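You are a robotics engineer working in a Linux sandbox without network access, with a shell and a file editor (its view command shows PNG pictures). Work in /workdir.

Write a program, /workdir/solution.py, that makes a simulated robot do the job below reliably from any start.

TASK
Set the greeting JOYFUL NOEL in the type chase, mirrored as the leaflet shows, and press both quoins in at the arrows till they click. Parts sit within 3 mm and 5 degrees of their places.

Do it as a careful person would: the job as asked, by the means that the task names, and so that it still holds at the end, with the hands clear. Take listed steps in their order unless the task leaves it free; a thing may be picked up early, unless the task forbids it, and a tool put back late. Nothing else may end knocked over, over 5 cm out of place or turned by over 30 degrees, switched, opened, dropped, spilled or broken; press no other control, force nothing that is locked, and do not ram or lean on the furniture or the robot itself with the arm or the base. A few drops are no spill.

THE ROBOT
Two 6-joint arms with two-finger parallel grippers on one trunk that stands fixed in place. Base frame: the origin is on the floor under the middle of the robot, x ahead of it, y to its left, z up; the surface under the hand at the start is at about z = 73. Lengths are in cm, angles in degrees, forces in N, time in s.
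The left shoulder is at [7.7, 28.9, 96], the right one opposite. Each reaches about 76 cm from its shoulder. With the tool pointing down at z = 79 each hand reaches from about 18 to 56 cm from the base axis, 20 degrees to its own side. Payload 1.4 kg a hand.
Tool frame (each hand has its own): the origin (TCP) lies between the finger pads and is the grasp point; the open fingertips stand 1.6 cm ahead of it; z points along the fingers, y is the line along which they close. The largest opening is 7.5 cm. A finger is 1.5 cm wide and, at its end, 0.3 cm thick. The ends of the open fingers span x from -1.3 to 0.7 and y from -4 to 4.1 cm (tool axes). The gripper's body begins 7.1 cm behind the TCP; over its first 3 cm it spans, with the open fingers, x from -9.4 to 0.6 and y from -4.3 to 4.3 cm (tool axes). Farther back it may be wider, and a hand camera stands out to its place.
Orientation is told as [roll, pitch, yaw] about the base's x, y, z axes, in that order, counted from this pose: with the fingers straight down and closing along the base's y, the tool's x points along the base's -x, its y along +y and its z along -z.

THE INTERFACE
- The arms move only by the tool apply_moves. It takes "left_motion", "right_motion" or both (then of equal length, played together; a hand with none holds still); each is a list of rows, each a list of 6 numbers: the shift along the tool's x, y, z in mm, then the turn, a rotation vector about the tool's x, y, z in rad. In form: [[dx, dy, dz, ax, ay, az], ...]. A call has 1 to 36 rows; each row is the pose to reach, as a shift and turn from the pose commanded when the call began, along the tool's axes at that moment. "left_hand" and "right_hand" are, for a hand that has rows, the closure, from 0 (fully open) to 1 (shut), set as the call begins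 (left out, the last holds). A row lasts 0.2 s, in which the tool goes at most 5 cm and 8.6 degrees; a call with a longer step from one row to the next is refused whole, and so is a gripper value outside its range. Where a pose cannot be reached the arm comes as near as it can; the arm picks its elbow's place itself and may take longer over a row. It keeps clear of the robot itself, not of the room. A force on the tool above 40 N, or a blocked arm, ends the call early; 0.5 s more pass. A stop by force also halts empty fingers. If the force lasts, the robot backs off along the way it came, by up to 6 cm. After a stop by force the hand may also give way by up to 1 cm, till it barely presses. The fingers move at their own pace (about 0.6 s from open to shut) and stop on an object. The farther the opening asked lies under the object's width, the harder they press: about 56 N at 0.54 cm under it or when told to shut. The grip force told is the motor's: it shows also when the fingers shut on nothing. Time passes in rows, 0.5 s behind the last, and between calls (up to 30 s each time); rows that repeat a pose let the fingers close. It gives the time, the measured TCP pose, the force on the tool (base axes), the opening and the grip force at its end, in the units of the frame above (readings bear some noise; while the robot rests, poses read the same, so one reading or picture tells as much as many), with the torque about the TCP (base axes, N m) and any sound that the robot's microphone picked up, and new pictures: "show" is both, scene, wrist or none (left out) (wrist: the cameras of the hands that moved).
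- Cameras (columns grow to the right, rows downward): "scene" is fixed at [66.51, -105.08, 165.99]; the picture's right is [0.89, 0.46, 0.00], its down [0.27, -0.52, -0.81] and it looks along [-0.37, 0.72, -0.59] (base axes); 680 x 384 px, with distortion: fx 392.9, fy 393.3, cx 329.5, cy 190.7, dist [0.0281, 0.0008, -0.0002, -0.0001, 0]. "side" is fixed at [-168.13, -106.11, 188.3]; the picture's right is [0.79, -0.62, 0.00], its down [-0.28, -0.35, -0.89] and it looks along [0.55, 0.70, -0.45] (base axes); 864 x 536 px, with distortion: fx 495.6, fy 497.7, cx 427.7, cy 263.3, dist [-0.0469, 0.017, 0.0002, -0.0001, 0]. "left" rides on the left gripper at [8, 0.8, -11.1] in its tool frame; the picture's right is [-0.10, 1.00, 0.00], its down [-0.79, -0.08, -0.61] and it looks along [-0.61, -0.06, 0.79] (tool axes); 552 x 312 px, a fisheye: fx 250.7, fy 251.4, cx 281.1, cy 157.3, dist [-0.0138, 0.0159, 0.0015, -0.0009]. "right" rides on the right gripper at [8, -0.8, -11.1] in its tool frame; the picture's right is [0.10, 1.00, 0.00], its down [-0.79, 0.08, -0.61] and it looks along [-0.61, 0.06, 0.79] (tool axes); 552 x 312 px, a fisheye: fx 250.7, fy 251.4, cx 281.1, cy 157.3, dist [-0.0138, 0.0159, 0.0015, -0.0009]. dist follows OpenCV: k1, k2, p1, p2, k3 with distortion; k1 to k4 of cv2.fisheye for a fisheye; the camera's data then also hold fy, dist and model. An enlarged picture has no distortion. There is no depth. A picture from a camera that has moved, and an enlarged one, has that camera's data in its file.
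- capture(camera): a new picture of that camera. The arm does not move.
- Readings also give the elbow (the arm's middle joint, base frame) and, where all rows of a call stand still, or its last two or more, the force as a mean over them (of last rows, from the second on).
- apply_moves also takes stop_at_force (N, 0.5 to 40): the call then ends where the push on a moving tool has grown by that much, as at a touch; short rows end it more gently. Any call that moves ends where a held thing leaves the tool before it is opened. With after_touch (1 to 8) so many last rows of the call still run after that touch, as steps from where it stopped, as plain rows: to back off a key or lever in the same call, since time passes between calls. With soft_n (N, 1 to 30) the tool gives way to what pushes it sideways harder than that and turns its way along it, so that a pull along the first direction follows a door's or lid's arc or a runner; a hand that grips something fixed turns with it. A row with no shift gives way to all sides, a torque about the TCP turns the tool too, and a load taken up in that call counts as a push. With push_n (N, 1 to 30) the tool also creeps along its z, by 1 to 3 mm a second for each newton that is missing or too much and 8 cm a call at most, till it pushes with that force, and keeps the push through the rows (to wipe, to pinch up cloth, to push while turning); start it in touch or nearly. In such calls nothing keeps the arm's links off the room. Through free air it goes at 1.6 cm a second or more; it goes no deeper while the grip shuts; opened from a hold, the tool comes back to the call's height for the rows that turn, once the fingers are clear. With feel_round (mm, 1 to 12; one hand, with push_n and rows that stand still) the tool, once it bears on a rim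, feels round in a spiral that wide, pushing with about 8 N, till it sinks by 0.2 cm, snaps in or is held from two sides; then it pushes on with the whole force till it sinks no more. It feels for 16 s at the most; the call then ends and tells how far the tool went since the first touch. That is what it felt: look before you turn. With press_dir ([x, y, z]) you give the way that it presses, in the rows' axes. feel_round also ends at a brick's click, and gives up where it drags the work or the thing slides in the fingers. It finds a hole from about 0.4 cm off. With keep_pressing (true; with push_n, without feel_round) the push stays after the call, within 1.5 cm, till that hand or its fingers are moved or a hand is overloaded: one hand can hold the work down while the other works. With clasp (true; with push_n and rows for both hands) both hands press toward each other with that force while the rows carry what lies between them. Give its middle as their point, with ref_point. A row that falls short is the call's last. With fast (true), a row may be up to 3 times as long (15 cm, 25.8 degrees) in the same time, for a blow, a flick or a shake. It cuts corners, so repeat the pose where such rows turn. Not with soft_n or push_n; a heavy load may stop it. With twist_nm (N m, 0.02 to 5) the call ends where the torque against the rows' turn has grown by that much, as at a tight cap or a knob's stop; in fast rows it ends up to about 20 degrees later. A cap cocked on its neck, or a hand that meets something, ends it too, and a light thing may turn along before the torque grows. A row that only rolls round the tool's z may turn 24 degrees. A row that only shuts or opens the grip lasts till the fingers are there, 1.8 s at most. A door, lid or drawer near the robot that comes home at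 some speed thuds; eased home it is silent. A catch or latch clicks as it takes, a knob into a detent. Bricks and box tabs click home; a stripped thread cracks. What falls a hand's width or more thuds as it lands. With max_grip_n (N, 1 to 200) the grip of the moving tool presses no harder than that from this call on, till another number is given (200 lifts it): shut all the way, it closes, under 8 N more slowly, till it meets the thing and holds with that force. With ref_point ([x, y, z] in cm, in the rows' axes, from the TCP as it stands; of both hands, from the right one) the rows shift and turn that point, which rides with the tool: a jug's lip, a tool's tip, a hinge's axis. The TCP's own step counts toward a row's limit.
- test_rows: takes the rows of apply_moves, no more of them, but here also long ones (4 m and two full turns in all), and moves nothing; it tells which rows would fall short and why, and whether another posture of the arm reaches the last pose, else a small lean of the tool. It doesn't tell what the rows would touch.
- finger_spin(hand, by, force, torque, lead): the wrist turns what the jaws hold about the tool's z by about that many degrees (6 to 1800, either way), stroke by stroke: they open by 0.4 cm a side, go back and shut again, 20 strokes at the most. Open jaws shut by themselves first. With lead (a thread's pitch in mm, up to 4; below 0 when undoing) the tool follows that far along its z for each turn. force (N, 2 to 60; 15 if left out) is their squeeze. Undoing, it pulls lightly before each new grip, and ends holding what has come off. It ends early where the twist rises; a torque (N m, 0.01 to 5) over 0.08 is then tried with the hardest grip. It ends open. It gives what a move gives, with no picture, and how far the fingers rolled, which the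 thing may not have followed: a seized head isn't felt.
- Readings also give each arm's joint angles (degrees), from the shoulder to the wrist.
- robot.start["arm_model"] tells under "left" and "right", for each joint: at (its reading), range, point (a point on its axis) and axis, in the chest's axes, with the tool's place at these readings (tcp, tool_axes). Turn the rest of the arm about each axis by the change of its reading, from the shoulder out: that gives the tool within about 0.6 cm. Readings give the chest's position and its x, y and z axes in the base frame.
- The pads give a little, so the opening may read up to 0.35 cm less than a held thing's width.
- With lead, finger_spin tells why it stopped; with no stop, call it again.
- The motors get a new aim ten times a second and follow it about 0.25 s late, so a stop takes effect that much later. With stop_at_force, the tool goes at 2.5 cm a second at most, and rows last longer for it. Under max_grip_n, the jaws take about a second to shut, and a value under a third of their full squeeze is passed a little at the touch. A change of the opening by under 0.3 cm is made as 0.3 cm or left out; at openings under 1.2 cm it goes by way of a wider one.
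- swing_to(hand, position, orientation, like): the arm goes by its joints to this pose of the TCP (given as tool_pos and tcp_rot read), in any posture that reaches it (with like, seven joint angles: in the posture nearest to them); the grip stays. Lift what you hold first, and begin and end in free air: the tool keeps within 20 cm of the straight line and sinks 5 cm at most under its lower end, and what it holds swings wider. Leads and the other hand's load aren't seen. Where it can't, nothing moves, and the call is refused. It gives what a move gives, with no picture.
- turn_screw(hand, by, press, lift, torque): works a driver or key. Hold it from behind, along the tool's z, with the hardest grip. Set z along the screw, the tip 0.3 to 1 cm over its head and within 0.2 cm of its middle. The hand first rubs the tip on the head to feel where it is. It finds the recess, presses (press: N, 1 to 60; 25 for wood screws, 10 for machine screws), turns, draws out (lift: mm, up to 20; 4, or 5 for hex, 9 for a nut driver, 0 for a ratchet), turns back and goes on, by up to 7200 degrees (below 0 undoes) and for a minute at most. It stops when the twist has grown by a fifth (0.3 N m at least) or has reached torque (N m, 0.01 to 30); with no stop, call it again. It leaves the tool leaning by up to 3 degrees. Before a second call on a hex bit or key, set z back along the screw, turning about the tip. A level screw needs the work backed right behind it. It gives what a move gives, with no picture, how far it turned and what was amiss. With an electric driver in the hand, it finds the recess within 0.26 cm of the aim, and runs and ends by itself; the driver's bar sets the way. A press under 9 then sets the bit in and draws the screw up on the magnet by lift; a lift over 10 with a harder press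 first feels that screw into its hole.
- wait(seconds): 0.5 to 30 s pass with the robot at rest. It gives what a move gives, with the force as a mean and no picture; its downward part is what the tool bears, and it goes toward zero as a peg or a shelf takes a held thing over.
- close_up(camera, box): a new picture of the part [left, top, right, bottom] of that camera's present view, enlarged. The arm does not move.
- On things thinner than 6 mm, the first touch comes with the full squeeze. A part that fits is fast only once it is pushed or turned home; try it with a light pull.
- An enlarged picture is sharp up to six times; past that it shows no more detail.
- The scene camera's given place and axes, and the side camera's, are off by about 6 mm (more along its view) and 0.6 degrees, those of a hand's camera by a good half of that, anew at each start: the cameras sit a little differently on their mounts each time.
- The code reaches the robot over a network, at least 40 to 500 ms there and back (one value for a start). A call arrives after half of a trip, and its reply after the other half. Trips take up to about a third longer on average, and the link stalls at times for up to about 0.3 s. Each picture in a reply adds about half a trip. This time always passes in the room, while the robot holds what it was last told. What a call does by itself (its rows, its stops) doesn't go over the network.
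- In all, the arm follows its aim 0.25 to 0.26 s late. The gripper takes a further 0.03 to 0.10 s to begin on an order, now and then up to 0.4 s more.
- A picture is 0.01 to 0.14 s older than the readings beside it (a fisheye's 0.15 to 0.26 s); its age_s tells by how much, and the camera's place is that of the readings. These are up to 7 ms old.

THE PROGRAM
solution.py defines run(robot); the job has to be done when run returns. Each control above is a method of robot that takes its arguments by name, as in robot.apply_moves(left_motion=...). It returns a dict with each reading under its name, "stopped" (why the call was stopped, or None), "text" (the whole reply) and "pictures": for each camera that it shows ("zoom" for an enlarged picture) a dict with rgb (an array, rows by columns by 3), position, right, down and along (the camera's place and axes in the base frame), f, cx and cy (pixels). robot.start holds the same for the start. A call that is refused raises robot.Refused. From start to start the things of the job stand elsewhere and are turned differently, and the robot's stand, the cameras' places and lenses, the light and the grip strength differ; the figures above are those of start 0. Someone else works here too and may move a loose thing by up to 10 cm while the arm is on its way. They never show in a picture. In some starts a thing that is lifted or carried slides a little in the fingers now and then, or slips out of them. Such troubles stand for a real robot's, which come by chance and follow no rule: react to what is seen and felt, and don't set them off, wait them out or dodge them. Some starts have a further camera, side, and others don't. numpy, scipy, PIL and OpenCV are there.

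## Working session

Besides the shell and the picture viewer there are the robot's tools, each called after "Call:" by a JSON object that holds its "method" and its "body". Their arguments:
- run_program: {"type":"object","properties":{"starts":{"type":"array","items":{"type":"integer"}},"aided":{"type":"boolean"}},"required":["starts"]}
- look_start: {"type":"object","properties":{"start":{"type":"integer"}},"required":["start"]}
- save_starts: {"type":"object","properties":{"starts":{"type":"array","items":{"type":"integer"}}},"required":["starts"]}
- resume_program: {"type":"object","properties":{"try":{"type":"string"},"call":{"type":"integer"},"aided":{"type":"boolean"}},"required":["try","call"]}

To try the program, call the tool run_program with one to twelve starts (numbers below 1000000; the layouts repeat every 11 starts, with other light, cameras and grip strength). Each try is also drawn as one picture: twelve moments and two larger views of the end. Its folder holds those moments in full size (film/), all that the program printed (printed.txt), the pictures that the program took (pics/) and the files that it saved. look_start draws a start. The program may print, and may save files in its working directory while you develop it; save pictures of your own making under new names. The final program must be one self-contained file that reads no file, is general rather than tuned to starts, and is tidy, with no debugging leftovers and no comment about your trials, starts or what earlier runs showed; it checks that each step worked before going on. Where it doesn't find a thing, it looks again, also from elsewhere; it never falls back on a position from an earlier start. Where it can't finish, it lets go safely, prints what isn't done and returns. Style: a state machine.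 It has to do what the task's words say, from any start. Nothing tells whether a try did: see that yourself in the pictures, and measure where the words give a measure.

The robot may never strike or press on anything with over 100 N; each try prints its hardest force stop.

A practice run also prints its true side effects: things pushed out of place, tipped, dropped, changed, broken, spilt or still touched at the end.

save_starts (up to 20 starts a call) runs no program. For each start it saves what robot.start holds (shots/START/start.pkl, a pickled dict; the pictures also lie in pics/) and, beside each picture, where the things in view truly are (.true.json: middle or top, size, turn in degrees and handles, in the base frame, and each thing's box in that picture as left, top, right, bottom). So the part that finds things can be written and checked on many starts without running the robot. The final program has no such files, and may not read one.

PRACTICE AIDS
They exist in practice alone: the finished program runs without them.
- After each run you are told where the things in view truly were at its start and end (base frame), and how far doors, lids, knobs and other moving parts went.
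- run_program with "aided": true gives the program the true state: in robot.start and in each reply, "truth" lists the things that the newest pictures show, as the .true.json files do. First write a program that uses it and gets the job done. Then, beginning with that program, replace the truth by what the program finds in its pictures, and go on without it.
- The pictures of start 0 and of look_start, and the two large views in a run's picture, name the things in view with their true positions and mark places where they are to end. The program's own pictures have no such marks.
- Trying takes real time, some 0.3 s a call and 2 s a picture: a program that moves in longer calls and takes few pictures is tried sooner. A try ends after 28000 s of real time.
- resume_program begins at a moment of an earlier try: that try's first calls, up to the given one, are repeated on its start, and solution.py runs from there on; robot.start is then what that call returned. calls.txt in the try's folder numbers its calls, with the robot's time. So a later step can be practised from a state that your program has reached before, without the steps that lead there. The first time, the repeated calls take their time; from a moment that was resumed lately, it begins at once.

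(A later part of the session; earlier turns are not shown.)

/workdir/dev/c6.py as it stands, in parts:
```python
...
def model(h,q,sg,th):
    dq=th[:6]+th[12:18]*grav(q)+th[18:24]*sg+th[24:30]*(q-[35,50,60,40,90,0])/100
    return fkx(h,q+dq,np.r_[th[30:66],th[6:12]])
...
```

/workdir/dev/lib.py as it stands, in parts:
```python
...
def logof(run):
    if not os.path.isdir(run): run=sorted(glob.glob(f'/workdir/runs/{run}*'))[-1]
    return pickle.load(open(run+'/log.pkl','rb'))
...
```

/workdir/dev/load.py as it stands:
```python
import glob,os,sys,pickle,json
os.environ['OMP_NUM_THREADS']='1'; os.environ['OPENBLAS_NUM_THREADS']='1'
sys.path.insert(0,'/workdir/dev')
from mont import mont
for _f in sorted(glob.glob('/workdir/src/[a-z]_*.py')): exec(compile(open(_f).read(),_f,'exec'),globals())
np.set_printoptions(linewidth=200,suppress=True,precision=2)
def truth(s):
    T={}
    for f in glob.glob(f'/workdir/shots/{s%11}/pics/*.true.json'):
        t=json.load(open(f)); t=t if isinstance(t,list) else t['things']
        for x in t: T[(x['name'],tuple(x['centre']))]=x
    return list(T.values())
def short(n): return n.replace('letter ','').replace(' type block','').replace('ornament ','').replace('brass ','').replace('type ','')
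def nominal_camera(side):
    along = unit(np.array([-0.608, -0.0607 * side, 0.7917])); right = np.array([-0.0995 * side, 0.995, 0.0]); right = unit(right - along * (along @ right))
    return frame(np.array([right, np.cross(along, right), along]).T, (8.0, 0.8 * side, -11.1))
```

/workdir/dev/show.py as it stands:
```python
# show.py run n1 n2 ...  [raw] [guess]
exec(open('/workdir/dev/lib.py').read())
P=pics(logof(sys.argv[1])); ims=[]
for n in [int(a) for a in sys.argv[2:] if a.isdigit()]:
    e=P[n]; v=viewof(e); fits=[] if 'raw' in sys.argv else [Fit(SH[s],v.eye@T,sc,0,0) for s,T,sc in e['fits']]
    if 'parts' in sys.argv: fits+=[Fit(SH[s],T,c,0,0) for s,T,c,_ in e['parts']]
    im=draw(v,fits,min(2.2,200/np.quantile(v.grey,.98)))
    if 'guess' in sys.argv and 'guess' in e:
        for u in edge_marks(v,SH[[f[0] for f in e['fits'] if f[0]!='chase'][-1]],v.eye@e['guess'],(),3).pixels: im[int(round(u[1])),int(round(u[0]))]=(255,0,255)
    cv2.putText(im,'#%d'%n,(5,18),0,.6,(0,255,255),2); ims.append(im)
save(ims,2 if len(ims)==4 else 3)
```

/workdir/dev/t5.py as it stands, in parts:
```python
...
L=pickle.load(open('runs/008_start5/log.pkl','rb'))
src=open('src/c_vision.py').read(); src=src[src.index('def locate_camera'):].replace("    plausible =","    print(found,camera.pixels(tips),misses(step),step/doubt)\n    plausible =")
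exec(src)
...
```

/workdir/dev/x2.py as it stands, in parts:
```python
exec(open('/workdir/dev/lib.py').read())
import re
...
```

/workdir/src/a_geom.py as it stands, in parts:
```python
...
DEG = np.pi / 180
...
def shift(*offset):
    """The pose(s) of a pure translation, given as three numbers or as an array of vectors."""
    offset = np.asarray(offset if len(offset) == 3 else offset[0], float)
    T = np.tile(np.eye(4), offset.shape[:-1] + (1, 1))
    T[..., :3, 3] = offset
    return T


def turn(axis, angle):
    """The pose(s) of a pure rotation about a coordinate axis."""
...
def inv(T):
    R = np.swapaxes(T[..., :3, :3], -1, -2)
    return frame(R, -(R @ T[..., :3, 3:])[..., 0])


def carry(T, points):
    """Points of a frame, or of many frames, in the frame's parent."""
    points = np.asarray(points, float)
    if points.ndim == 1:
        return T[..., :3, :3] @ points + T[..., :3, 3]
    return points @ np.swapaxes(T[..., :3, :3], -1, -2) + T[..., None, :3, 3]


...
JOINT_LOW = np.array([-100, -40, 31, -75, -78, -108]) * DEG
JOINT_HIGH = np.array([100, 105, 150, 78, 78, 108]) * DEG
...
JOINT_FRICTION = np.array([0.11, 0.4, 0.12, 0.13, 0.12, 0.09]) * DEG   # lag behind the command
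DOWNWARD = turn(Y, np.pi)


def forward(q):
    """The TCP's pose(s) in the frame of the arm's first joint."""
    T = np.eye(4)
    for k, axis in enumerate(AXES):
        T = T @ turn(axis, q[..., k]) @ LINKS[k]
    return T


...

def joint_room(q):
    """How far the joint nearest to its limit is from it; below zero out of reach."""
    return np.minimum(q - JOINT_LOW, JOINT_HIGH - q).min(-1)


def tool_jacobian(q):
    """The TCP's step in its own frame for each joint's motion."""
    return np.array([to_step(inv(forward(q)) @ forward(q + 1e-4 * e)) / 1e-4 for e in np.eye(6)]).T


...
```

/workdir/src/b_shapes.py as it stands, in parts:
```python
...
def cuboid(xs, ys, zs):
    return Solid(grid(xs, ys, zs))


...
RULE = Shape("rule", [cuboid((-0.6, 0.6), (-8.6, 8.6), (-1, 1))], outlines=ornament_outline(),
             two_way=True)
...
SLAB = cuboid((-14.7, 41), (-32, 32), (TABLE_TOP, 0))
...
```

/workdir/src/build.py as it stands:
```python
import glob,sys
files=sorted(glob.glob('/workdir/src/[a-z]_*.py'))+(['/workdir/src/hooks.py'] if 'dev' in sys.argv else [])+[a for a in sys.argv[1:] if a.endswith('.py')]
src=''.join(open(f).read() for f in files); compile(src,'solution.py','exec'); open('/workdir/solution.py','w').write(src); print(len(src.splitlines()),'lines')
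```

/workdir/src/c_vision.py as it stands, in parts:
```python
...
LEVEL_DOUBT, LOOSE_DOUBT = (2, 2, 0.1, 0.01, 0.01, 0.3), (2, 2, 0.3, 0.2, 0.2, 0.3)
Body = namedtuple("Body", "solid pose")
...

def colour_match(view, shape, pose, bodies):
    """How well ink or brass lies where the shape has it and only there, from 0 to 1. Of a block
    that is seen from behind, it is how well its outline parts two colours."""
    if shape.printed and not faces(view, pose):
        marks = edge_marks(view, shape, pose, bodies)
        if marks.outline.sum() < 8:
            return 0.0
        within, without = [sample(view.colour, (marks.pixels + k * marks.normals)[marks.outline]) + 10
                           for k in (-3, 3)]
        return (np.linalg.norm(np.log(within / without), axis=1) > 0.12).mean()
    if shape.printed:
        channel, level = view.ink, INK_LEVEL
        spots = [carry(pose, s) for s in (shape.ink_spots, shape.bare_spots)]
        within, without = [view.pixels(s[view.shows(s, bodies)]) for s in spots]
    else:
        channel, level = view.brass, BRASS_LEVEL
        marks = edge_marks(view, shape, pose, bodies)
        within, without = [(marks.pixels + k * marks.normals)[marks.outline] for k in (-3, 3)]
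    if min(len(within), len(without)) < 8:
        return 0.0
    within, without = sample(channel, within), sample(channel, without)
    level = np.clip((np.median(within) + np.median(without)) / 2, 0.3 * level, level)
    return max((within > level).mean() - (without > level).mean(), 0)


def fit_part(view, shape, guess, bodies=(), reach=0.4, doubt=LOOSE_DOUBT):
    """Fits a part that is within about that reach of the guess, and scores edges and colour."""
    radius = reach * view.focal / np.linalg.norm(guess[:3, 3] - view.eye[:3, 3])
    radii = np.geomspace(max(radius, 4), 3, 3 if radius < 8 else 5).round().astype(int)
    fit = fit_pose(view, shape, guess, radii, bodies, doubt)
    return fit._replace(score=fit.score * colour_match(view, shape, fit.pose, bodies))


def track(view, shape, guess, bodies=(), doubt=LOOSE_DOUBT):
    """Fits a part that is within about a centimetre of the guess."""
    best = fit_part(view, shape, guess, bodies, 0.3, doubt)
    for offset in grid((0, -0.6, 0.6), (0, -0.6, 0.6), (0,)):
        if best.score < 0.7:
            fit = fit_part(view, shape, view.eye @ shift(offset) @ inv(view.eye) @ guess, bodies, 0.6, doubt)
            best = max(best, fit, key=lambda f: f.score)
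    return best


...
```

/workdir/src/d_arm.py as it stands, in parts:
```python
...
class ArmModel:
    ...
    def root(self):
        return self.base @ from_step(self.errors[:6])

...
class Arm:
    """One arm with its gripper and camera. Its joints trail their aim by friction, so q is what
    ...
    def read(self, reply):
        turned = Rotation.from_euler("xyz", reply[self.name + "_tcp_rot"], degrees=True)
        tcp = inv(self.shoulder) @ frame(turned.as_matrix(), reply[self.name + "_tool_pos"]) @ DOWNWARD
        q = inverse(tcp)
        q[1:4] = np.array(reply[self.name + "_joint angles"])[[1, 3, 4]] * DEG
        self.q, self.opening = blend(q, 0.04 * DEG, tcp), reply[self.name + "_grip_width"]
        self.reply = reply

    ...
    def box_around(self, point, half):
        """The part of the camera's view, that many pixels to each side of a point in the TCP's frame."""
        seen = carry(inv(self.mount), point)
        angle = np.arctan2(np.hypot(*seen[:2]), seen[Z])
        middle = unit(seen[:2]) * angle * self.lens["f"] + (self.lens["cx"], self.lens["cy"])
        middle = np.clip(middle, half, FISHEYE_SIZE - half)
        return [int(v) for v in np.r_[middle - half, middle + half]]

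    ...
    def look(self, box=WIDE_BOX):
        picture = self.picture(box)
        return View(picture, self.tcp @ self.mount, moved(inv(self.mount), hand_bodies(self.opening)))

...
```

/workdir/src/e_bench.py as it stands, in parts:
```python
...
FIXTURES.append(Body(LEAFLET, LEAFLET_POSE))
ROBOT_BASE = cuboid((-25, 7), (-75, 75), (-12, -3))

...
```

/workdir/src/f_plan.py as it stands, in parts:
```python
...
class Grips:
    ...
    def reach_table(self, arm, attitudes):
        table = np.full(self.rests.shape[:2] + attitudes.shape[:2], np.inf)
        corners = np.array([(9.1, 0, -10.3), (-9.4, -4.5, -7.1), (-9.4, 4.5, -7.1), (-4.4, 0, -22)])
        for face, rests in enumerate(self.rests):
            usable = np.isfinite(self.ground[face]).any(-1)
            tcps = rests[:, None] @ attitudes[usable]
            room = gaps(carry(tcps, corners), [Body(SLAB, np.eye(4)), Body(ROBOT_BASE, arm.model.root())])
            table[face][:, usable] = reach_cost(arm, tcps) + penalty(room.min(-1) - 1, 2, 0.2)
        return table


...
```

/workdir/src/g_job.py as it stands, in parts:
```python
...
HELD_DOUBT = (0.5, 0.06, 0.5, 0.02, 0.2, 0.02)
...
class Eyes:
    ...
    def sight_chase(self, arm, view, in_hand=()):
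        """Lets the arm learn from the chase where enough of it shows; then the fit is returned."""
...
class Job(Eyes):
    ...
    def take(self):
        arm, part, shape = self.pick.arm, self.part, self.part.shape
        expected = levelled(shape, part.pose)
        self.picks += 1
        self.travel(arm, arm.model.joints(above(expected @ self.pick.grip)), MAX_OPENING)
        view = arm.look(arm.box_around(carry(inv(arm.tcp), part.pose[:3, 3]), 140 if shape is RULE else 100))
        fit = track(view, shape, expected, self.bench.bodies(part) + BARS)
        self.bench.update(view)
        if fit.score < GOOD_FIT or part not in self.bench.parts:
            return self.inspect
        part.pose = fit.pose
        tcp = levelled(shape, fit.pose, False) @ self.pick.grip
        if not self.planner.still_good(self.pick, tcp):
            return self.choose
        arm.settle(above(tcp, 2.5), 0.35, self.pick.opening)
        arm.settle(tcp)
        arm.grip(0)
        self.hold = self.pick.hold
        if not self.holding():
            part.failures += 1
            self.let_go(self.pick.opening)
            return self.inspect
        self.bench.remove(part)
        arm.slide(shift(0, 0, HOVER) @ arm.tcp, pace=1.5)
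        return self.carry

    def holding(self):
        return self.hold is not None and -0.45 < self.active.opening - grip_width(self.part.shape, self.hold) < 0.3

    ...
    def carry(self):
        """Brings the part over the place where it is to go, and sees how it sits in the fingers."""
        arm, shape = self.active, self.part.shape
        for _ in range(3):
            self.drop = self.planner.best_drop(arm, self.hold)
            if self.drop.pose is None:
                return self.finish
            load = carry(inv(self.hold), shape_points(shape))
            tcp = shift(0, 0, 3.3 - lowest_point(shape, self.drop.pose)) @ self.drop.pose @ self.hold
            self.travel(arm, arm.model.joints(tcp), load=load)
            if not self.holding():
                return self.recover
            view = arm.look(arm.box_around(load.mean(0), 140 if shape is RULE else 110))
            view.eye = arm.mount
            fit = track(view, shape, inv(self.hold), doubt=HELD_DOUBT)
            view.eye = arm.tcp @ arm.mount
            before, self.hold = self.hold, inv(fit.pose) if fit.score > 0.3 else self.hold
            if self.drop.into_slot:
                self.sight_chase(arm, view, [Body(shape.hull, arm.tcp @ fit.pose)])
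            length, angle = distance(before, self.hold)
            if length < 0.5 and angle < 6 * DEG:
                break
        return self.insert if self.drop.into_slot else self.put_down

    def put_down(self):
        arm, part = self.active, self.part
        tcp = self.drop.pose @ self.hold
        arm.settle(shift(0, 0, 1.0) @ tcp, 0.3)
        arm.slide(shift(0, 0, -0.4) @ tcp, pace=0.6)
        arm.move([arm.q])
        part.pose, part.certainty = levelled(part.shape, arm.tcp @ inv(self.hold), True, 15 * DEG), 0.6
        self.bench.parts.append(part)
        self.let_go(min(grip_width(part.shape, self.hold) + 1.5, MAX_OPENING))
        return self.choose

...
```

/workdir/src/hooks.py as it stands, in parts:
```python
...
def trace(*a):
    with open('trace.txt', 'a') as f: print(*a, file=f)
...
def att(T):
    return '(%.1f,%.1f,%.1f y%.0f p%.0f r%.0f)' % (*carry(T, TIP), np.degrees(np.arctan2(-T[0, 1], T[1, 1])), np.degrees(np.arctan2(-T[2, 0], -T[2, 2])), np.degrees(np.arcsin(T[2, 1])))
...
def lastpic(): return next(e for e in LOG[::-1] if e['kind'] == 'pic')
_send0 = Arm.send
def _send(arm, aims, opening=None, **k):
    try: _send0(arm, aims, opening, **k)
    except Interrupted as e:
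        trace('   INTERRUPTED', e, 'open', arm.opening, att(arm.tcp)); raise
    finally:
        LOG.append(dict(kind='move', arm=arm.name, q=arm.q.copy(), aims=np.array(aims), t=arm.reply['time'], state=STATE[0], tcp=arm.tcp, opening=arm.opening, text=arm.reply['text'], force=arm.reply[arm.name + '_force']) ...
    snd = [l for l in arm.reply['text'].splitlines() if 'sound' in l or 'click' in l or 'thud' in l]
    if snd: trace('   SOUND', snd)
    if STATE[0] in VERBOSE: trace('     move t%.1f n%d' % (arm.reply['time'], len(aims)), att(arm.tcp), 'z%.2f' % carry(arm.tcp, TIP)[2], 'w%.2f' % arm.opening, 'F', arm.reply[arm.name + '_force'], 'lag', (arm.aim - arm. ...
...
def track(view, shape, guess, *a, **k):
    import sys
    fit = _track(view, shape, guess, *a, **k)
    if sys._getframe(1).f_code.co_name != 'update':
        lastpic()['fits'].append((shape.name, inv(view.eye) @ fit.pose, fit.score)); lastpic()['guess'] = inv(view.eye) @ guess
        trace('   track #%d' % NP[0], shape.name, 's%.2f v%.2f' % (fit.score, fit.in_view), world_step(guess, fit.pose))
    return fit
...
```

```bash
cd /workdir && python - <<'EOF'
import re
def sub(f,a,b,n=1):
    s=open(f).read(); assert s.count(a)>=1,(f,a); open(f,'w').write(s.replace(a,b) if n==0 else s.replace(a,b,n))
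open('dev/ed.py','w').write('''def sub(f,a,b,n=1):
    f='/workdir/src/'+f; s=open(f).read(); assert s.count(a)>=1,(f,a); assert n==0 or s.count(a)==n,(f,a,s.count(a)); open(f,'w').write(s.replace(a,b))
def between(f,a,b,new):
    f='/workdir/src/'+f; s=open(f).read(); assert s.count(a)==1,(f,a,s.count(a)); i=s.index(a); j=s.index(b,i+1) if b else len(s); open(f,'w').write(s[:i]+new+s[j:])
''')
exec(open('dev/ed.py').read())
between('a_geom.py','def joint_room(q):','def tool_jacobian','''def joint_room(q):
    """How far the arm is from its nearest limit, below zero out of reach. The robot's body is a
    limit too; a centimetre from it counts as four degrees."""
    ahead = carry(forward(q), HAND_CORNERS)[..., X].min(-1) - BODY_FRONT
    return np.minimum(np.minimum(q - JOINT_LOW, JOINT_HIGH - q).min(-1), 4 * DEG * ahead)


''')
sub('a_geom.py','DOWNWARD = turn(Y, np.pi)\n','''DOWNWARD = turn(Y, np.pi)
BODY_FRONT = 11.0
HAND_CORNERS = [(x, y * side, z) for x, y, z in ((10.4, 2.2, -12.1), (-8.7, 6, -4.6), (0.7, 6, -4.6))
                for side in (1, -1)]
''')
sub('e_bench.py','ROBOT_BASE = cuboid((-25, 7), (-75, 75), (-12, -3))','ROBOT_BASE = cuboid((-25, BODY_FRONT - 2), (-75, 75), (-18, -9))')
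sub('f_plan.py','[Body(SLAB, np.eye(4)), Body(ROBOT_BASE, arm.model.root())])','[Body(SLAB, np.eye(4))])')
sub('hooks.py',"trace('   INTERRUPTED', e, 'open', arm.opening, att(arm.tcp)); raise","trace('   INTERRUPTED', e, 'open', arm.opening, att(arm.tcp), (arm.q / DEG).round(), REASON[0]); raise")
sub('hooks.py',"_send0 = Arm.send\n","""_send0 = Arm.send
REASON = ['']
_anchor0 = Arm.anchor
def _anchor(arm, *a):
    REASON[0] = ' | '.join(l[:200] for l in arm.reply.get('text', '').splitlines() if not l.startswith(('left_', 'right_', 'chest', 'time'))); _anchor0(arm, *a)
Arm.anchor = _anchor
""")
sub('g_job.py','''        self.hold = self.pick.hold
        if not self.holding():''','''        self.hold = self.pick.hold @ shift((inv(tcp) @ arm.tcp)[:3, 3] * (1, 0, 1))
        if not self.holding():''')
between('g_job.py','            view = arm.look(arm.box_around(load.mean(0)','            length, angle','''            before = self.hold
            self.see_hold()
            if self.drop.into_slot:
                view = arm.look(arm.box_around(load.mean(0), 120))
                self.sight_chase(arm, view, [Body(shape.hull, arm.tcp @ inv(self.hold))])
''')
sub('g_job.py','''    def put_down(self):''','''    def see_hold(self):
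        arm, shape, seat = self.active, self.part.shape, inv(self.hold)
        view = arm.look(arm.box_around(seat[:3, 3], 120 if shape is RULE else 56))
        view.eye = arm.mount
        fit = track(view, shape, seat, doubt=HELD_DOUBT, faint=True)
        if fit.score > 0.3:
            self.hold = inv(fit.pose)

    def put_down(self):''')
sub('c_vision.py','def colour_match(view, shape, pose, bodies):','def colour_match(view, shape, pose, bodies, faint):')
sub('c_vision.py','/ 2, 0.3 * level, level)','/ 2, -level if faint else 0.3 * level, level)')
sub('c_vision.py','reach=0.4, doubt=LOOSE_DOUBT):','reach=0.4, doubt=LOOSE_DOUBT, faint=False):')
sub('c_vision.py','colour_match(view, shape, fit.pose, bodies))','colour_match(view, shape, fit.pose, bodies, faint))')
sub('c_vision.py','bodies=(), doubt=LOOSE_DOUBT):\n    """Fits a part that is within about a centimetre','bodies=(), doubt=LOOSE_DOUBT, faint=False):\n    """Fits a part that is within about a centimetre')
sub('c_vision.py','bodies, 0.3, doubt)','bodies, 0.3, doubt, faint)')
sub('c_vision.py','''            fit = fit_part(view, shape, view.eye @ shift(offset) @ inv(view.eye) @ guess, bodies, 0.6, doubt)''','''            start = view.eye @ shift(offset) @ inv(view.eye) @ guess
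            fit = fit_part(view, shape, start, bodies, 0.6, doubt, faint)''')
EOF
python src/build.py dev && timeout 500 python dev/p1.py NOPICK,NODROP 0 2 5 7
```

```text
1873 lines
start 0 16 picks 38s
start 2 22 picks 37s
start 5 19 picks 35s
start 7 20 picks 38s
```

Call:
{"method": "run_program", "body": {"starts": [0,5]}}

```text
start 0: the program ran to its end; ended at 578 s after 315 calls; force stops 0; side effects: none; picture: runs/023_start0/film.png
truly, at the start (base frame, cm): letter j type block middle [55.9, 11.5, 75.1], turned 15.0 degrees; letter o type block middle [66.3, -7.5, 75.1], turned -19.0 degrees; letter y type block middle [44.9, 13.9, 75.1], turned -12.0 degrees; letter f type block middle [39.0, -23.2, 74.9], turned -116.0 degrees; letter u type block middle [52.2, -22.5, 75.1], turned -54.0 degrees; letter l type block middle [65.5, 16.6, 75.1], turned 4.0 degrees; star type block middle [64.1, -22.3, 75.1], turned -122.0 degrees; letter n type block middle [38.8, 8.2, 74.8], turned 98.0 degrees; letter o type block middle [65.5, 1.5, 75.1], turned 7.0 degrees; letter e type block middle [43.9, 0.2, 75.1], turned 120.0 degrees; letter l type block middle [44.6, -30.1, 75.1], turned 0.0 degrees; star type block middle [42.3, -5.4, 75.1], turned -138.0 degrees; ornament rule middle [56.7, 24.5, 75.1], turned -22.0 degrees; brass quoin middle [58.1, -27.9, 74.7], turned 53.0 degrees; brass quoin middle [65.3, -34.1, 74.7], turned -22.0 degrees; type chase middle [54.7, -7.0, 74.7], turned -90.0 degrees
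truly, at the end (base frame, cm): letter j type block middle [58.4, -12.5, 75.6], turned -90.0 degrees; letter o type block middle [58.4, -10.0, 75.6], turned 90.0 degrees; letter y type block middle [58.3, -7.4, 75.6], turned -90.0 degrees; letter f type block middle [58.4, -4.8, 75.6], turned -90.0 degrees; letter u type block middle [58.4, -2.2, 75.6], turned -90.0 degrees; letter l type block middle [65.5, 16.6, 75.1], turned 4.0 degrees; star type block middle [64.1, -22.3, 75.1], turned -122.0 degrees; letter n type block middle [38.7, 8.2, 74.8], turned 96.0 degrees; letter o type block middle [65.5, 1.5, 75.1], turned 7.0 degrees; letter e type block middle [43.9, 0.2, 75.1], turned 120.0 degrees; letter l type block middle [58.4, 0.4, 75.6], turned -90.0 degrees; star type block middle [42.3, -5.4, 75.1], turned -138.0 degrees; ornament rule middle [56.7, 24.5, 75.1], turned -22.0 degrees; brass quoin middle [58.4, -14.8, 75.7], turned -90.0 degrees; brass quoin middle [65.3, -34.1, 74.7], turned -22.0 degrees
Not set: rule, star, L, E, O, N, star, quoin

start 5: the program ran to its end; ended at 619 s after 367 calls; force stops 0; side effects: none; picture: runs/023_start5/film.png
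truly, at the start (base frame, cm): letter j type block middle [40.6, 14.1, 75.1], turned -154.0 degrees; letter o type block middle [40.8, -29.2, 75.1], turned -5.0 degrees; letter y type block middle [41.9, -1.0, 75.1], turned -34.0 degrees; letter f type block middle [39.9, -13.0, 75.1], turned 58.0 degrees; letter u type block middle [67.2, -29.4, 75.1], turned -4.0 degrees; letter l type block middle [41.6, -21.5, 75.1], turned 82.0 degrees; star type block middle [55.6, -36.2, 75.1], turned -77.0 degrees; letter n type block middle [40.4, 22.1, 75.1], turned -177.0 degrees; letter o type block middle [40.2, -36.7, 75.1], turned -96.0 degrees; letter e type block middle [42.8, 5.8, 75.1], turned 13.0 degrees; letter l type block middle [67.5, -36.5, 75.1], turned 148.0 degrees; star type block middle [52.2, 23.1, 75.1], turned -86.0 degrees; ornament rule middle [62.6, 13.5, 75.1], turned 62.0 degrees; brass quoin middle [65.0, -21.7, 74.7], turned 165.0 degrees; brass quoin middle [60.6, -39.8, 74.4], turned -90.0 degrees; type chase middle [54.7, -7.0, 74.7], turned -90.0 degrees
truly, at the end (base frame, cm): letter j type block middle [58.4, -12.5, 75.6], turned -90.0 degrees; letter o type block middle [40.8, -29.2, 75.1], turned -5.0 degrees; letter y type block middle [58.4, -7.4, 75.6], turned -90.0 degrees; letter f type block middle [58.4, -4.8, 75.6], turned -90.0 degrees; letter u type block middle [58.3, -2.2, 75.6], turned -90.0 degrees; letter l type block middle [41.6, -21.5, 75.1], turned 82.0 degrees; star type block middle [55.6, -36.2, 75.1], turned -77.0 degrees; letter n type block middle [40.4, 22.1, 75.1], turned -177.0 degrees; letter o type block middle [58.4, -10.0, 75.6], turned -90.0 degrees; letter e type block middle [42.8, 5.8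, 75.1], turned 13.0 degrees; letter l type block middle [58.4, 0.4, 75.6], turned -90.0 degrees; star type block middle [52.2, 23.1, 75.1], turned -86.0 degrees; ornament rule middle [62.6, 13.5, 75.1], turned 62.0 degrees; brass quoin middle [58.4, -14.8, 75.7], turned -90.0 degrees; brass quoin middle [60.6, -39.9, 74.4], turned -90.0 degrees
Not set: rule, star, L, E, O, N, star, quoin
```

```bash
cd /workdir && awk '/^TAKE.* J\(/{f=1} f' runs/023_start0/trace.txt | cut -c1-190 | head -120
```

```text
TAKE t351 #47 J(1.27,18.47,1.07|15 t1) left 2.6 (1.1,19.1,0.8 y-75 p20 r0) open 4.8
   track #48 J s0.82 v1.00 [-0.03 -0.47 -0.26 -0.15 -0.1   0.06]
   grip 0.00 -> 2.50 56.4
CARRY t369 #48 
   track #49 J s0.41 v0.79 [ 0.24 -0.12 -0.98 -0.07 -0.24  0.49]
PUT_DOWN t372 #49 J(-26.00,-4.00,0.10|-60 t0) (-25.4,-3.7,-0.4 y-150 p20 r-0) cost 1.5
   slide [-0.87  0.27  3.89 -0.04  0.07 -0.21] part z 0.09
   grip 4.10 -> 4.08 0.2
TAKE t381 #49 J(-26.00,-3.92,0.10|-60 t0) right 1.3 (-26.4,-3.3,0.2 y-60 p-30 r-0) open 6.0
   track #50 J s0.96 v1.00 [-1.02  2.31  0.76  0.25 -1.28  0.12]
   grip 0.00 -> 3.72 56.1
CARRY t400 #50 
   track #51 J s0.79 v0.79 [-0.11  0.04 -0.33 -0.26  0.06 -0.11]
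   learn #52 r s0.80 v0.37 [ 0.14  0.04 -0.19  0.02  0.08  0.03] -> [ 0.05  0.02 -0.11  0.03  0.05  0.03]
INSERT t403 #52 J(3.66,-6.48,2.05|-90 t0) (3.7,-5.6,2.0 y-90 p-30 r-0) cost 0.3
   settle 1 [ 0.45  0.41 -0.72 -0.2  -0.08  0.02] droop [-0. -0.  0. -0. -0.  0.]
   slide [ 0.43  1.22  2.52  0.4  -0.2  -0.11] part z 2.05
   slide [ 0.45  1.33  3.52  0.4  -0.11 -0.06] part z 2.05
   grip 4.30 -> 4.32 0.3
NUDGE t411 #52 
CHECK t421 #52 
   learn #53 r s0.72 v0.64 [-0.02  0.16  0.38  0.02 -0.14 -0.  ] -> [-0.    0.11  0.33  0.02 -0.14 -0.  ]
   track #53 J s0.98 v0.86 [ 0.33  0.66  0.91  1.25 -0.72 -0.16]
   CHECK J [0.33 0.66 0.91] lean 1.4 J(3.69,-5.54,1.64|-90 t1)
INSPECT t425 #53 quoin(3.49,-20.65,0.84|-128 t89) 0.70
TAKE t432 #54 quoin(3.54,-20.81,0.78|-129 t89) right 2.1 (3.3,-21.1,0.8 y51 p49 r-0) open 6.0
   track #55 quoin s0.74 v1.00 [-0.55 -0.8  -1.05 -0.1  -0.03  0.04]
   grip 0.00 -> 3.69 56.4
CARRY t448 #55 
   track #56 quoin s0.36 v0.84 [ 0.38  0.1   0.11  0.24  0.26 -0.47]
   learn #57 r s0.67 v0.47 [-0.5   1.67  1.8   1.27 -0.46 -0.03] -> [-0.28  1.4   1.66  1.31 -0.4  -0.03]
INSERT t453 #57 quoin(3.66,-7.81,2.30|90 t0) (3.6,-8.1,2.5 y-91 p-40 r-0) cost 0.3
   settle 1 [ 0.51 -0.49 -0.75 -0.25  0.04 -0.17] droop [-0.05 -0.02 -0.06  0.02 -0.04 -0.03]
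   slide [-0.81  1.84 -0.95  0.15 -0.1   0.19] part z 1.96
   slide [ 0.17 -0.33  0.19  0.14  0.13 -0.06] part z 1.97
   grip 4.30 -> 4.29 0.1
CHECK t462 #57 
   learn #58 r s0.69 v0.63 [-0.4   0.57  0.58  0.05 -0.11  0.07] -> [-0.32  0.47  0.47  0.05 -0.1   0.06]
   track #58 quoin s0.70 v1.00 [-0.01 -0.26 -2.5  -3.62  3.28  0.7 ]
   CHECK quoin [-0.01 -0.26 -2.5 ] lean 4.9 quoin(3.66,-7.84,1.55|-89 t5)
PRESS t464 #58 
     move t467.7 n14 (4.0,-7.9,5.3 y-30 p24 r-0) z5.34 w0.00 F [1.1, 0.9, -0.2] lag [ 0.02 -0.92  0.75 -0.84  0.35 -0.27]
     move t469.2 n4 (4.2,-8.0,3.9 y-30 p25 r0) z3.87 w0.00 F [-0.9, -1.0, 0.7] lag [-0.12  0.69  0.01 -0.17  0.09 -0.25]
     move t470.6 n4 (4.3,-8.0,3.3 y-30 p25 r0) z3.34 w0.00 F [0.4, 0.8, 3.5] lag [-0.08  0.8   0.85 -1.01  0.08  0.01]
     move t472.4 n6 (4.1,-8.0,3.0 y-30 p24 r-0) z2.97 w0.00 F [-0.1, 0.2, 14.3] lag [-0.02  5.08  3.5   3.1  -1.45  0.04]
     move t474.3 n6 (3.7,-8.1,2.6 y-30 p24 r-1) z2.55 w0.00 F [0.4, 0.3, 21.4] lag [-0.04  7.91  4.71  4.91 -2.33 -0.12]
     move t476.1 n6 (3.4,-8.2,1.9 y-30 p23 r-1) z1.93 w0.00 F [-0.1, -0.7, 25.0] lag [-0.08 10.02  5.87  6.82 -3.12 -0.11]
     move t478.0 n6 (3.3,-8.2,1.7 y-30 p23 r-1) z1.66 w0.00 F [0.2, -0.8, 32.0] lag [-0.1  11.95  7.2   8.23 -3.69 -0.14]
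     move t479.6 n5 (4.1,-7.9,3.2 y-30 p25 r-0) z3.17 w0.00 F [1.2, 0.3, 3.3] lag [-0.24  1.3   0.51  0.44 -0.71 -0.01]
     move t481.7 n7 (4.1,-7.9,6.1 y-30 p25 r-0) z6.09 w0.00 F [-0.7, 0.5, -0.8] lag [-0.07 -0.4  -0.28  0.12 -0.05 -0.02]
CHECK t482 #58 
   learn #59 r s0.70 v0.62 [-0.6   0.51 -0.09  0.1   0.19 -0.09] -> [-0.51  0.44 -0.15  0.11  0.2  -0.09]
   track #59 quoin s0.65 v0.86 [-0.59  0.05 -1.66  0.26  0.54  0.29]
   CHECK quoin [-0.6  -0.21 -4.15] lean 5.1 quoin(3.60,-7.83,1.38|-89 t5)
PRESS t485 #59 
     move t489.3 n14 (4.1,-8.0,5.2 y-30 p25 r-0) z5.17 w0.00 F [1.5, 0.7, -0.4] lag [-0.02 -0.75  0.32 -0.21 -0.01 -0.11]
     move t490.7 n4 (4.4,-8.1,3.4 y-30 p25 r0) z3.45 w0.00 F [4.8, 1.0, -0.1] lag [ 0.03  0.06  0.64 -0.06 -0.17  0.02]
     move t491.8 n2 (4.1,-8.0,3.6 y-30 p25 r-0) z3.58 w0.00 F [3.5, 2.6, 0.7] lag [ 0.14 -0.81  1.15 -0.69  0.01  0.11]
     move t493.6 n6 (4.2,-7.9,3.2 y-30 p25 r0) z3.18 w0.00 F [-0.5, -0.1, 4.0] lag [ 0.07  0.67  1.17 -1.35  0.25  0.14]
     move t495.4 n6 (3.9,-7.9,2.9 y-30 p24 r-0) z2.86 w0.00 F [-0.3, -0.1, 14.8] lag [ 0.04  5.17  3.29  3.36 -1.65 -0.13]
     move t497.3 n6 (3.6,-8.0,2.5 y-30 p24 r-1) z2.53 w0.00 F [0.7, 0.2, 21.2] lag [ 0.06  7.8   5.08  4.78 -2.35  0.01]
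     move t499.1 n6 (3.4,-8.1,2.0 y-30 p23 r-1) z2.03 w0.00 F [0.2, 0.6, 26.8] lag [ 0.01  9.87  6.56  6.34 -3.15 -0.04]
     move t501.0 n6 (3.2,-8.2,1.6 y-30 p23 r-1) z1.64 w0.00 F [-0.8, 0.8, 30.8] lag [ 0.06 12.39  6.4   8.97 -3.72 -0.08]
     move t502.6 n5 (4.2,-8.1,3.1 y-30 p25 r-0) z3.12 w0.00 F [-6.1, -2.4, 2.6] lag [ 0.13  0.56  1.92 -0.46 -0.57  0.02]
     move t504.7 n7 (4.1,-7.9,6.0 y-30 p25 r-0) z6.00 w0.00 F [-0.3, -0.3, -0.6] lag [-0.04 -0.74  0.24  0.07 -0.14  0.01]
CHECK t505 #59 
   learn #60 r s0.69 v0.63 [-0.11  0.28  0.17  0.04 -0.04  0.01] -> [-0.09  0.23  0.14  0.04 -0.04  0.01]
   track #60 quoin s0.54 v0.86 [ 0.85  0.1  -0.61  0.61 -1.7  -0.29]
   CHECK quoin [ 0.24 -0.11 -4.76] lean 3.5 quoin(3.68,-7.82,1.32|-89 t3)
PRESS t508 #60 
     move t512.3 n14 (4.3,-7.9,5.2 y-30 p25 r0) z5.21 w0.00 F [1.9, 0.9, 0.4] lag [ 0.14 -0.94  0.93 -0.46  0.34 -0.1 ]
     move t513.7 n4 (4.2,-7.9,3.5 y-30 p25 r-0) z3.53 w0.00 F [0.0, -0.3, -0.6] lag [-0.02 -0.1   1.36 -1.1   0.04 -0.2 ]
     move t515.2 n4 (4.2,-8.0,3.2 y-30 p25 r-0) z3.21 w0.00 F [-0.3, 0.5, 3.2] lag [-0.08  0.54  1.67 -2.02 -0.15 -0.03]
     move t517.0 n6 (4.0,-8.0,2.8 y-30 p24 r-1) z2.84 w0.00 F [-0.7, -0.2, 13.3] lag [-0.08  5.02  3.57  2.96 -1.58 -0.06]
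     move t518.9 n6 (3.7,-8.1,2.6 y-30 p24 r-1) z2.57 w0.00 F [0.0, -0.4, 21.3] lag [-0.08  7.57  5.63  4.11 -2.44 -0.1 ]
     move t520.7 n6 (3.4,-8.1,2.0 y-30 p23 r-1) z1.99 w0.00 F [0.5, -0.5, 28.1] lag [-0.1  10.36  5.49  6.97 -3.12 -0.07]
     move t522.5 n6 (3.2,-8.1,1.7 y-30 p23 r-2) z1.67 w0.00 F [0.7, 0.4, 30.6] lag [-0.26 11.74  7.82  7.42 -3.92 -0.24]
     move t524.3 n5 (4.3,-8.0,3.2 y-30 p24 r-1) z3.17 w0.00 F [2.0, 1.0, 2.7] lag [ 0.11  0.33  2.47 -0.87 -0.59  0.07]
     move t526.3 n7 (4.3,-7.8,6.0 y-30 p25 r-1) z6.05 w0.00 F [-4.1, -1.1, -1.7] lag [-0.03 -0.77  0.31  0.11 -0.17 -0.05]
CHECK t526 #60 
   learn #61 r s0.70 v0.63 [-0.05  0.08  0.12  0.11 -0.04 -0.01] -> [-0.04  0.07  0.11  0.1  -0.04 -0.01]
   track #61 quoin s0.51 v0.86 [ 0.36  0.18 -0.95  0.85 -1.57 -0.44]
   CHECK quoin [ 0.6   0.07 -5.71] lean 2.0 quoin(3.72,-7.80,1.23|-90 t2)
PRESS t530 #61 
     move t534.0 n14 (4.3,-8.2,5.2 y-30 p25 r-0) z5.24 w0.00 F [0.3, 0.4, -0.1] lag [ 0.27 -1.11  1.58 -1.17  0.11 -0.21]
     move t535.4 n4 (4.3,-8.0,3.3 y-30 p25 r0) z3.32 w0.00 F [-0.2, -0.6, 0.1] lag [ 0.15  0.18  0.5  -0.14  0.11 -0.11]
     move t536.9 n4 (4.4,-8.0,3.2 y-30 p25 r0) z3.20 w0.00 F [-0.2, 0.4, 4.5] lag [ 0.16  1.04  0.8  -1.07  0.08  0.08]
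     move t538.7 n6 (4.1,-7.9,2.8 y-30 p25 r-0) z2.82 w0.00 F [-4.0, -2.8, 15.0] lag [-0.21  4.96  3.74  2.85 -1.72 -0.19]
     move t540.5 n6 (3.9,-8.2,2.6 y-30 p25 r-1) z2.59 w0.00 F [-0.6, -0.3, 22.4] lag [-0.06  8.22  4.4   5.5  -2.74 -0.18]
     move t542.4 n6 (3.6,-8.3,1.9 y-30 p24 r-1) z1.89 w0.00 F [0.4, 0.4, 26.9] lag [-0.05 10.16  5.77  7.12 -3.42 -0.09]
     move t544.2 n6 (3.4,-8.3,1.6 y-30 p23 r-1) z1.65 w0.00 F [-1.6, 0.0, 30.8] lag [-0.1  12.2   6.96  8.62 -4.06 -0.14]
     move t545.9 n5 (4.3,-8.0,3.2 y-30 p26 r-0) z3.18 w0.00 F [-3.5, -1.4, 5.7] lag [-0.17  1.28  0.58  0.47 -0.72 -0.02]
     move t547.9 n7 (4.3,-8.2,6.0 y-30 p25 r-0) z6.00 w0.00 F [-0.3, 0.2, 0.0] lag [ 0.05 -0.84  0.4  -0.33 -0.06  0.1 ]
CHECK t548 #61 
   learn #62 r s0.71 v0.66 [ 0.38 -0.01  0.79  0.06 -0.13 -0.01] -> [ 0.34 -0.02  0.74  0.05 -0.14 -0.01]
   track #62 quoin s0.51 v1.00 [ 0.07  0.22  5.26  0.29 -2.25 -0.64]
   CHECK quoin [ 0.67  0.3  -0.45] lean 2.3 quoin(3.73,-7.78,1.76|-90 t2)
PRESS t552 #62 
     move t555.5 n14 (4.1,-7.9,5.8 y-30 p25 r0) z5.76 w0.00 F [2.4, 1.7, 0.3] lag [ 0.07 -0.35  0.03 -0.12  0.26 -0.13]
     move t556.9 n4 (4.3,-8.0,3.9 y-30 p25 r-0) z3.93 w0.00 F [0.1, 0.0, 0.4] lag [ 0.12 -0.15  1.39 -1.    0.24 -0.01]
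     move t558.4 n4 (4.3,-7.8,3.2 y-30 p25 r0) z3.23 w0.00 F [0.2, -1.1, 0.7] lag [ 0.03 -0.18  2.15 -1.66  0.21  0.08]
     move t560.2 n6 (4.2,-7.9,2.9 y-30 p24 r-0) z2.88 w0.00 F [1.1, 0.9, 13.3] lag [ 0.02  5.25  3.15  3.4  -1.72  0.08]
     move t562.1 n6 (3.8,-8.0,2.5 y-30 p24 r-1) z2.51 w0.00 F [1.6, 0.0, 20.8] lag [-0.03  8.28  4.05  5.44 -2.64  0.03]
     move t563.9 n6 (3.5,-8.1,1.9 y-30 p23 r-1) z1.85 w0.00 F [-2.6, -1.6, 24.9] lag [-0.03 10.18  5.56  7.03 -3.39 -0.12]
     move t565.8 n6 (3.4,-8.1,1.6 y-30 p23 r-2) z1.64 w0.00 F [-0.4, -0.2, 32.1] lag [-0.12 11.53  8.22  7.34 -4.06 -0.1 ]
     move t567.4 n5 (4.4,-7.9,3.2 y-30 p25 r-1) z3.18 w0.00 F [1.4, -0.5, 4.5] lag [-0.18  1.33  0.5   0.49 -0.93 -0.04]
     move t569.5 n7 (4.3,-7.9,6.1 y-30 p25 r-1) z6.14 w0.00 F [-0.6, 0.4, -0.1] lag [-0.02 -0.15 -0.66  0.33  0.01 -0.09]
CHECK t570 #62 
   learn #63 r s0.70 v0.62 [-0.08  0.13  0.29  0.1  -0.02  0.01] -> [-0.07  0.12  0.27  0.09 -0.02  0.  ]
   track #63 quoin s0.49 v1.00 [-0.59 -0.05  0.87  0.75  1.62  0.32]
   CHECK quoin [0.08 0.25 0.42] lean 0.9 quoin(3.67,-7.79,1.84|-90 t1)
FINISH t573 #63 
END real 508 s, 63 pictures, 230 moves
```

```bash
cd /workdir && python - <<'EOF'
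exec(open('/workdir/dev/lib.py').read())
import re
for r in ('runs/023_start0','runs/023_start5'):
    D=logof(r); c=Counter()
    for e in D['log']:
        if e['kind']=='move':
            for l in e['text'].splitlines(): c[re.sub(r'[-\d.]+','#',l)[:100]]+=1
    print(c)
print([e for e in D['log'] if e['kind']=='move' and e['state']=='press'][4]['text'])
EOF
grep -n "SOUND" runs/023*/trace.txt; awk '/^INSERT.* quoin\(/{f=1} f' runs/023_start5/trace.txt | cut -c1-190 | head -24; ls runs/023_start0/film; cat runs/023_start0/printed.txt
```

```text
Counter({'time: #': 230, 'left_tool_pos: [#, #, #]': 230, 'left_tcp_rot: [#, #, #]': 230, 'left_force: [#, #, #]': 230, 'left_torque: [#, #, #]': 230, 'left_grip_width: #': 230, 'left_grip_force: #': 230, 'left_joint angles: [#, #, #, #, #, #, #]': 230, 'left_elbow: [#, #, #]': 230, 'right_tool_pos: [#, #, #]': 230, 'right_tcp_rot: [#, #, #]': 230, 'right_force: [#, #, #]': 230, 'right_torque: [#, #, #]': 230, 'right_grip_width: #': 230, 'right_grip_force: #': 230, 'right_joint angles: [#, #, #, #, #, #, #]': 230, 'right_elbow: [#, #, #]': 230, 'chest position: [#, #, #]': 230, 'chest axes: [[#, #, #], [#, #, #], [#, #, #]]': 230, "right joints allow a turn about the tool's z of: [#, #]": 204, 'left_mean force: [#, #, #]': 92, 'right_mean force: [#, #, #]': 92, "left joints allow a turn about the tool's z of: [#, #]": 26, 'heard: snap': 1})
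Counter({'time: #': 264, 'left_tool_pos: [#, #, #]': 264, 'left_tcp_rot: [#, #, #]': 264, 'left_force: [#, #, #]': 264, 'left_torque: [#, #, #]': 264, 'left_grip_width: #': 264, 'left_grip_force: #': 264, 'left_joint angles: [#, #, #, #, #, #, #]': 264, 'left_elbow: [#, #, #]': 264, 'right_tool_pos: [#, #, #]': 264, 'right_tcp_rot: [#, #, #]': 264, 'right_force: [#, #, #]': 264, 'right_torque: [#, #, #]': 264, 'right_grip_width: #': 264, 'right_grip_force: #': 264, 'right_joint angles: [#, #, #, #, #, #, #]': 264, 'right_elbow: [#, #, #]': 264, 'chest position: [#, #, #]': 264, 'chest axes: [[#, #, #], [#, #, #], [#, #, #]]': 264, "right joints allow a turn about the tool's z of: [#, #]": 250, 'left_mean force: [#, #, #]': 97, 'right_mean force: [#, #, #]': 97, "left joints allow a turn about the tool's z of: [#, #]": 14, 'heard: snap': 1})
time: 530.8
left_tool_pos: [26.46, 59.54, 99.15]
left_tcp_rot: [0.2, -15.3, 55.0]
left_force: [-0.2, -0.8, 0.4]
left_torque: [-0.01, -0.03, 0.02]
left_grip_width: 7.5
left_grip_force: 0.1
left_joint angles: [-55.2, 14.7, 0.0, 84.6, 65.4, 90.1, -0.2]
left_elbow: [11.01, 37.09, 121.5]
right_tool_pos: [57.81, -14.67, 78.28]
right_tcp_rot: [-0.5, -21.3, 59.6]
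right_force: [-1.4, -0.6, 20.0]
right_torque: [0.0, -0.02, 0.04]
right_grip_width: 0.0
right_grip_force: 43.3
right_joint angles: [15.2, 64.4, 0.0, 50.7, 49.1, 75.6, -42.4]
right_elbow: [30.89, -23.31, 107.41]
right joints allow a turn about the tool's z of: [160.0, -70.0]
chest position: [-0.02, 0.02, 96.0]
chest axes: [[1.0, 0.0, 0.0004], [0.0, 1.0, -0.0001], [-0.0004, 0.0001, 1.0]]
heard: snap
INSERT t508 #61 quoin(3.66,-7.81,2.30|90 t0) (3.3,-7.7,2.1 y92 p55 r-0) cost 0.5
   settle 4 [-1.04 -0.37 -1.39 -0.17 -0.03  0.12] droop [ 0.02  0.09 -0.85  0.39 -0.3  -0.01]
   slide [ 1.87  0.15  3.29 -0.14 -0.38  0.12] part z 2.38
   slide [ 2.27 -0.72  4.47 -0.03 -0.4   0.04] part z 2.40
   grip 4.30 -> 4.31 0.1
CHECK t520 #61 
   learn #62 r s0.65 v0.77 [1.01 0.28 0.16 0.29 0.09 0.25] -> [ 0.37  0.12 -0.    0.28  0.13  0.2 ]
   track #62 quoin s0.70 v0.96 [-1.71 -1.4   5.43  1.45 -0.28 -0.03]
   CHECK quoin [-1.71 -1.4   5.43] lean 1.5 quoin(3.49,-7.95,2.34|-90 t1)
PRESS t522 #62 
     move t524.4 n5 (3.5,-7.6,5.8 y60 p19 r0) z5.83 w0.00 F [0.8, 0.1, 0.0] lag [-0.14 -0.14  0.04 -0.43 -0.49 -0.25]
     move t525.6 n3 (3.7,-7.6,4.4 y60 p20 r0) z4.44 w0.00 F [2.9, 0.8, 0.6] lag [-0.14  0.37  0.14 -0.43 -0.44 -0.19]
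     move t527.0 n4 (3.7,-7.5,3.5 y60 p20 r-0) z3.48 w0.00 F [-0.1, 0.4, 0.9] lag [-0.17  0.58 -0.19 -0.2  -0.41 -0.15]
     move t528.8 n6 (3.4,-7.5,2.9 y60 p19 r0) z2.94 w0.00 F [2.2, 0.3, 13.6] lag [0.06 5.46 1.77 3.2  0.56 0.06]
     move t530.8 n6 (3.3,-7.4,2.6 y60 p19 r0) z2.62 w0.00 F [-1.4, -0.6, 20.0] lag [-0.06  7.88  3.73  4.2   0.84 -0.  ]
     move t532.5 n6 (3.1,-7.5,2.3 y60 p19 r1) z2.27 w0.00 F [1.4, -0.4, 26.0] lag [ 0.05 10.46  4.35  5.8   1.28  0.16]
     move t534.4 n6 (2.9,-7.6,1.6 y60 p18 r1) z1.60 w0.00 F [1.0, 0.5, 30.8] lag [ 0.07 11.79  5.8   6.63  1.52  0.14]
     move t536.0 n5 (3.6,-7.4,3.2 y60 p20 r-0) z3.23 w0.00 F [1.3, 0.4, 3.0] lag [ 0.08  1.86 -0.3   0.59  0.09 -0.13]
     move t538.1 n7 (3.5,-7.6,6.2 y60 p20 r-0) z6.17 w0.00 F [-7.3, -1.6, -0.7] lag [ 0.24  0.12 -1.41  0.75 -0.04 -0.04]
CHECK t538 #62 
   learn #63 r s0.61 v0.71 [-0.39  0.05  0.81 -0.49 -0.01 -0.15] -> [-0.27 -0.06  0.72 -0.48  0.   -0.15]
   track #63 quoin s0.88 v0.86 [ 1.22  0.08 -4.54 -4.29  1.44 -0.14]
   CHECK quoin [-0.49 -1.33  0.89] lean 3.1 quoin(3.61,-7.94,1.89|-90 t3)
PRESS t540 #63 
00_0s.png
01_24s.png
02_55s.png
03_86s.png
04_125s.png
05_159s.png
06_193s.png
07_248s.png
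08_315s.png
09_396s.png
10_489s.png
11_578s.png
Not set: rule, star, L, E, O, N, star, quoin
```

```bash
cd /workdir && python dev/show.py 023_start0 58 59 61 63 raw
```

```text
(no output)
```

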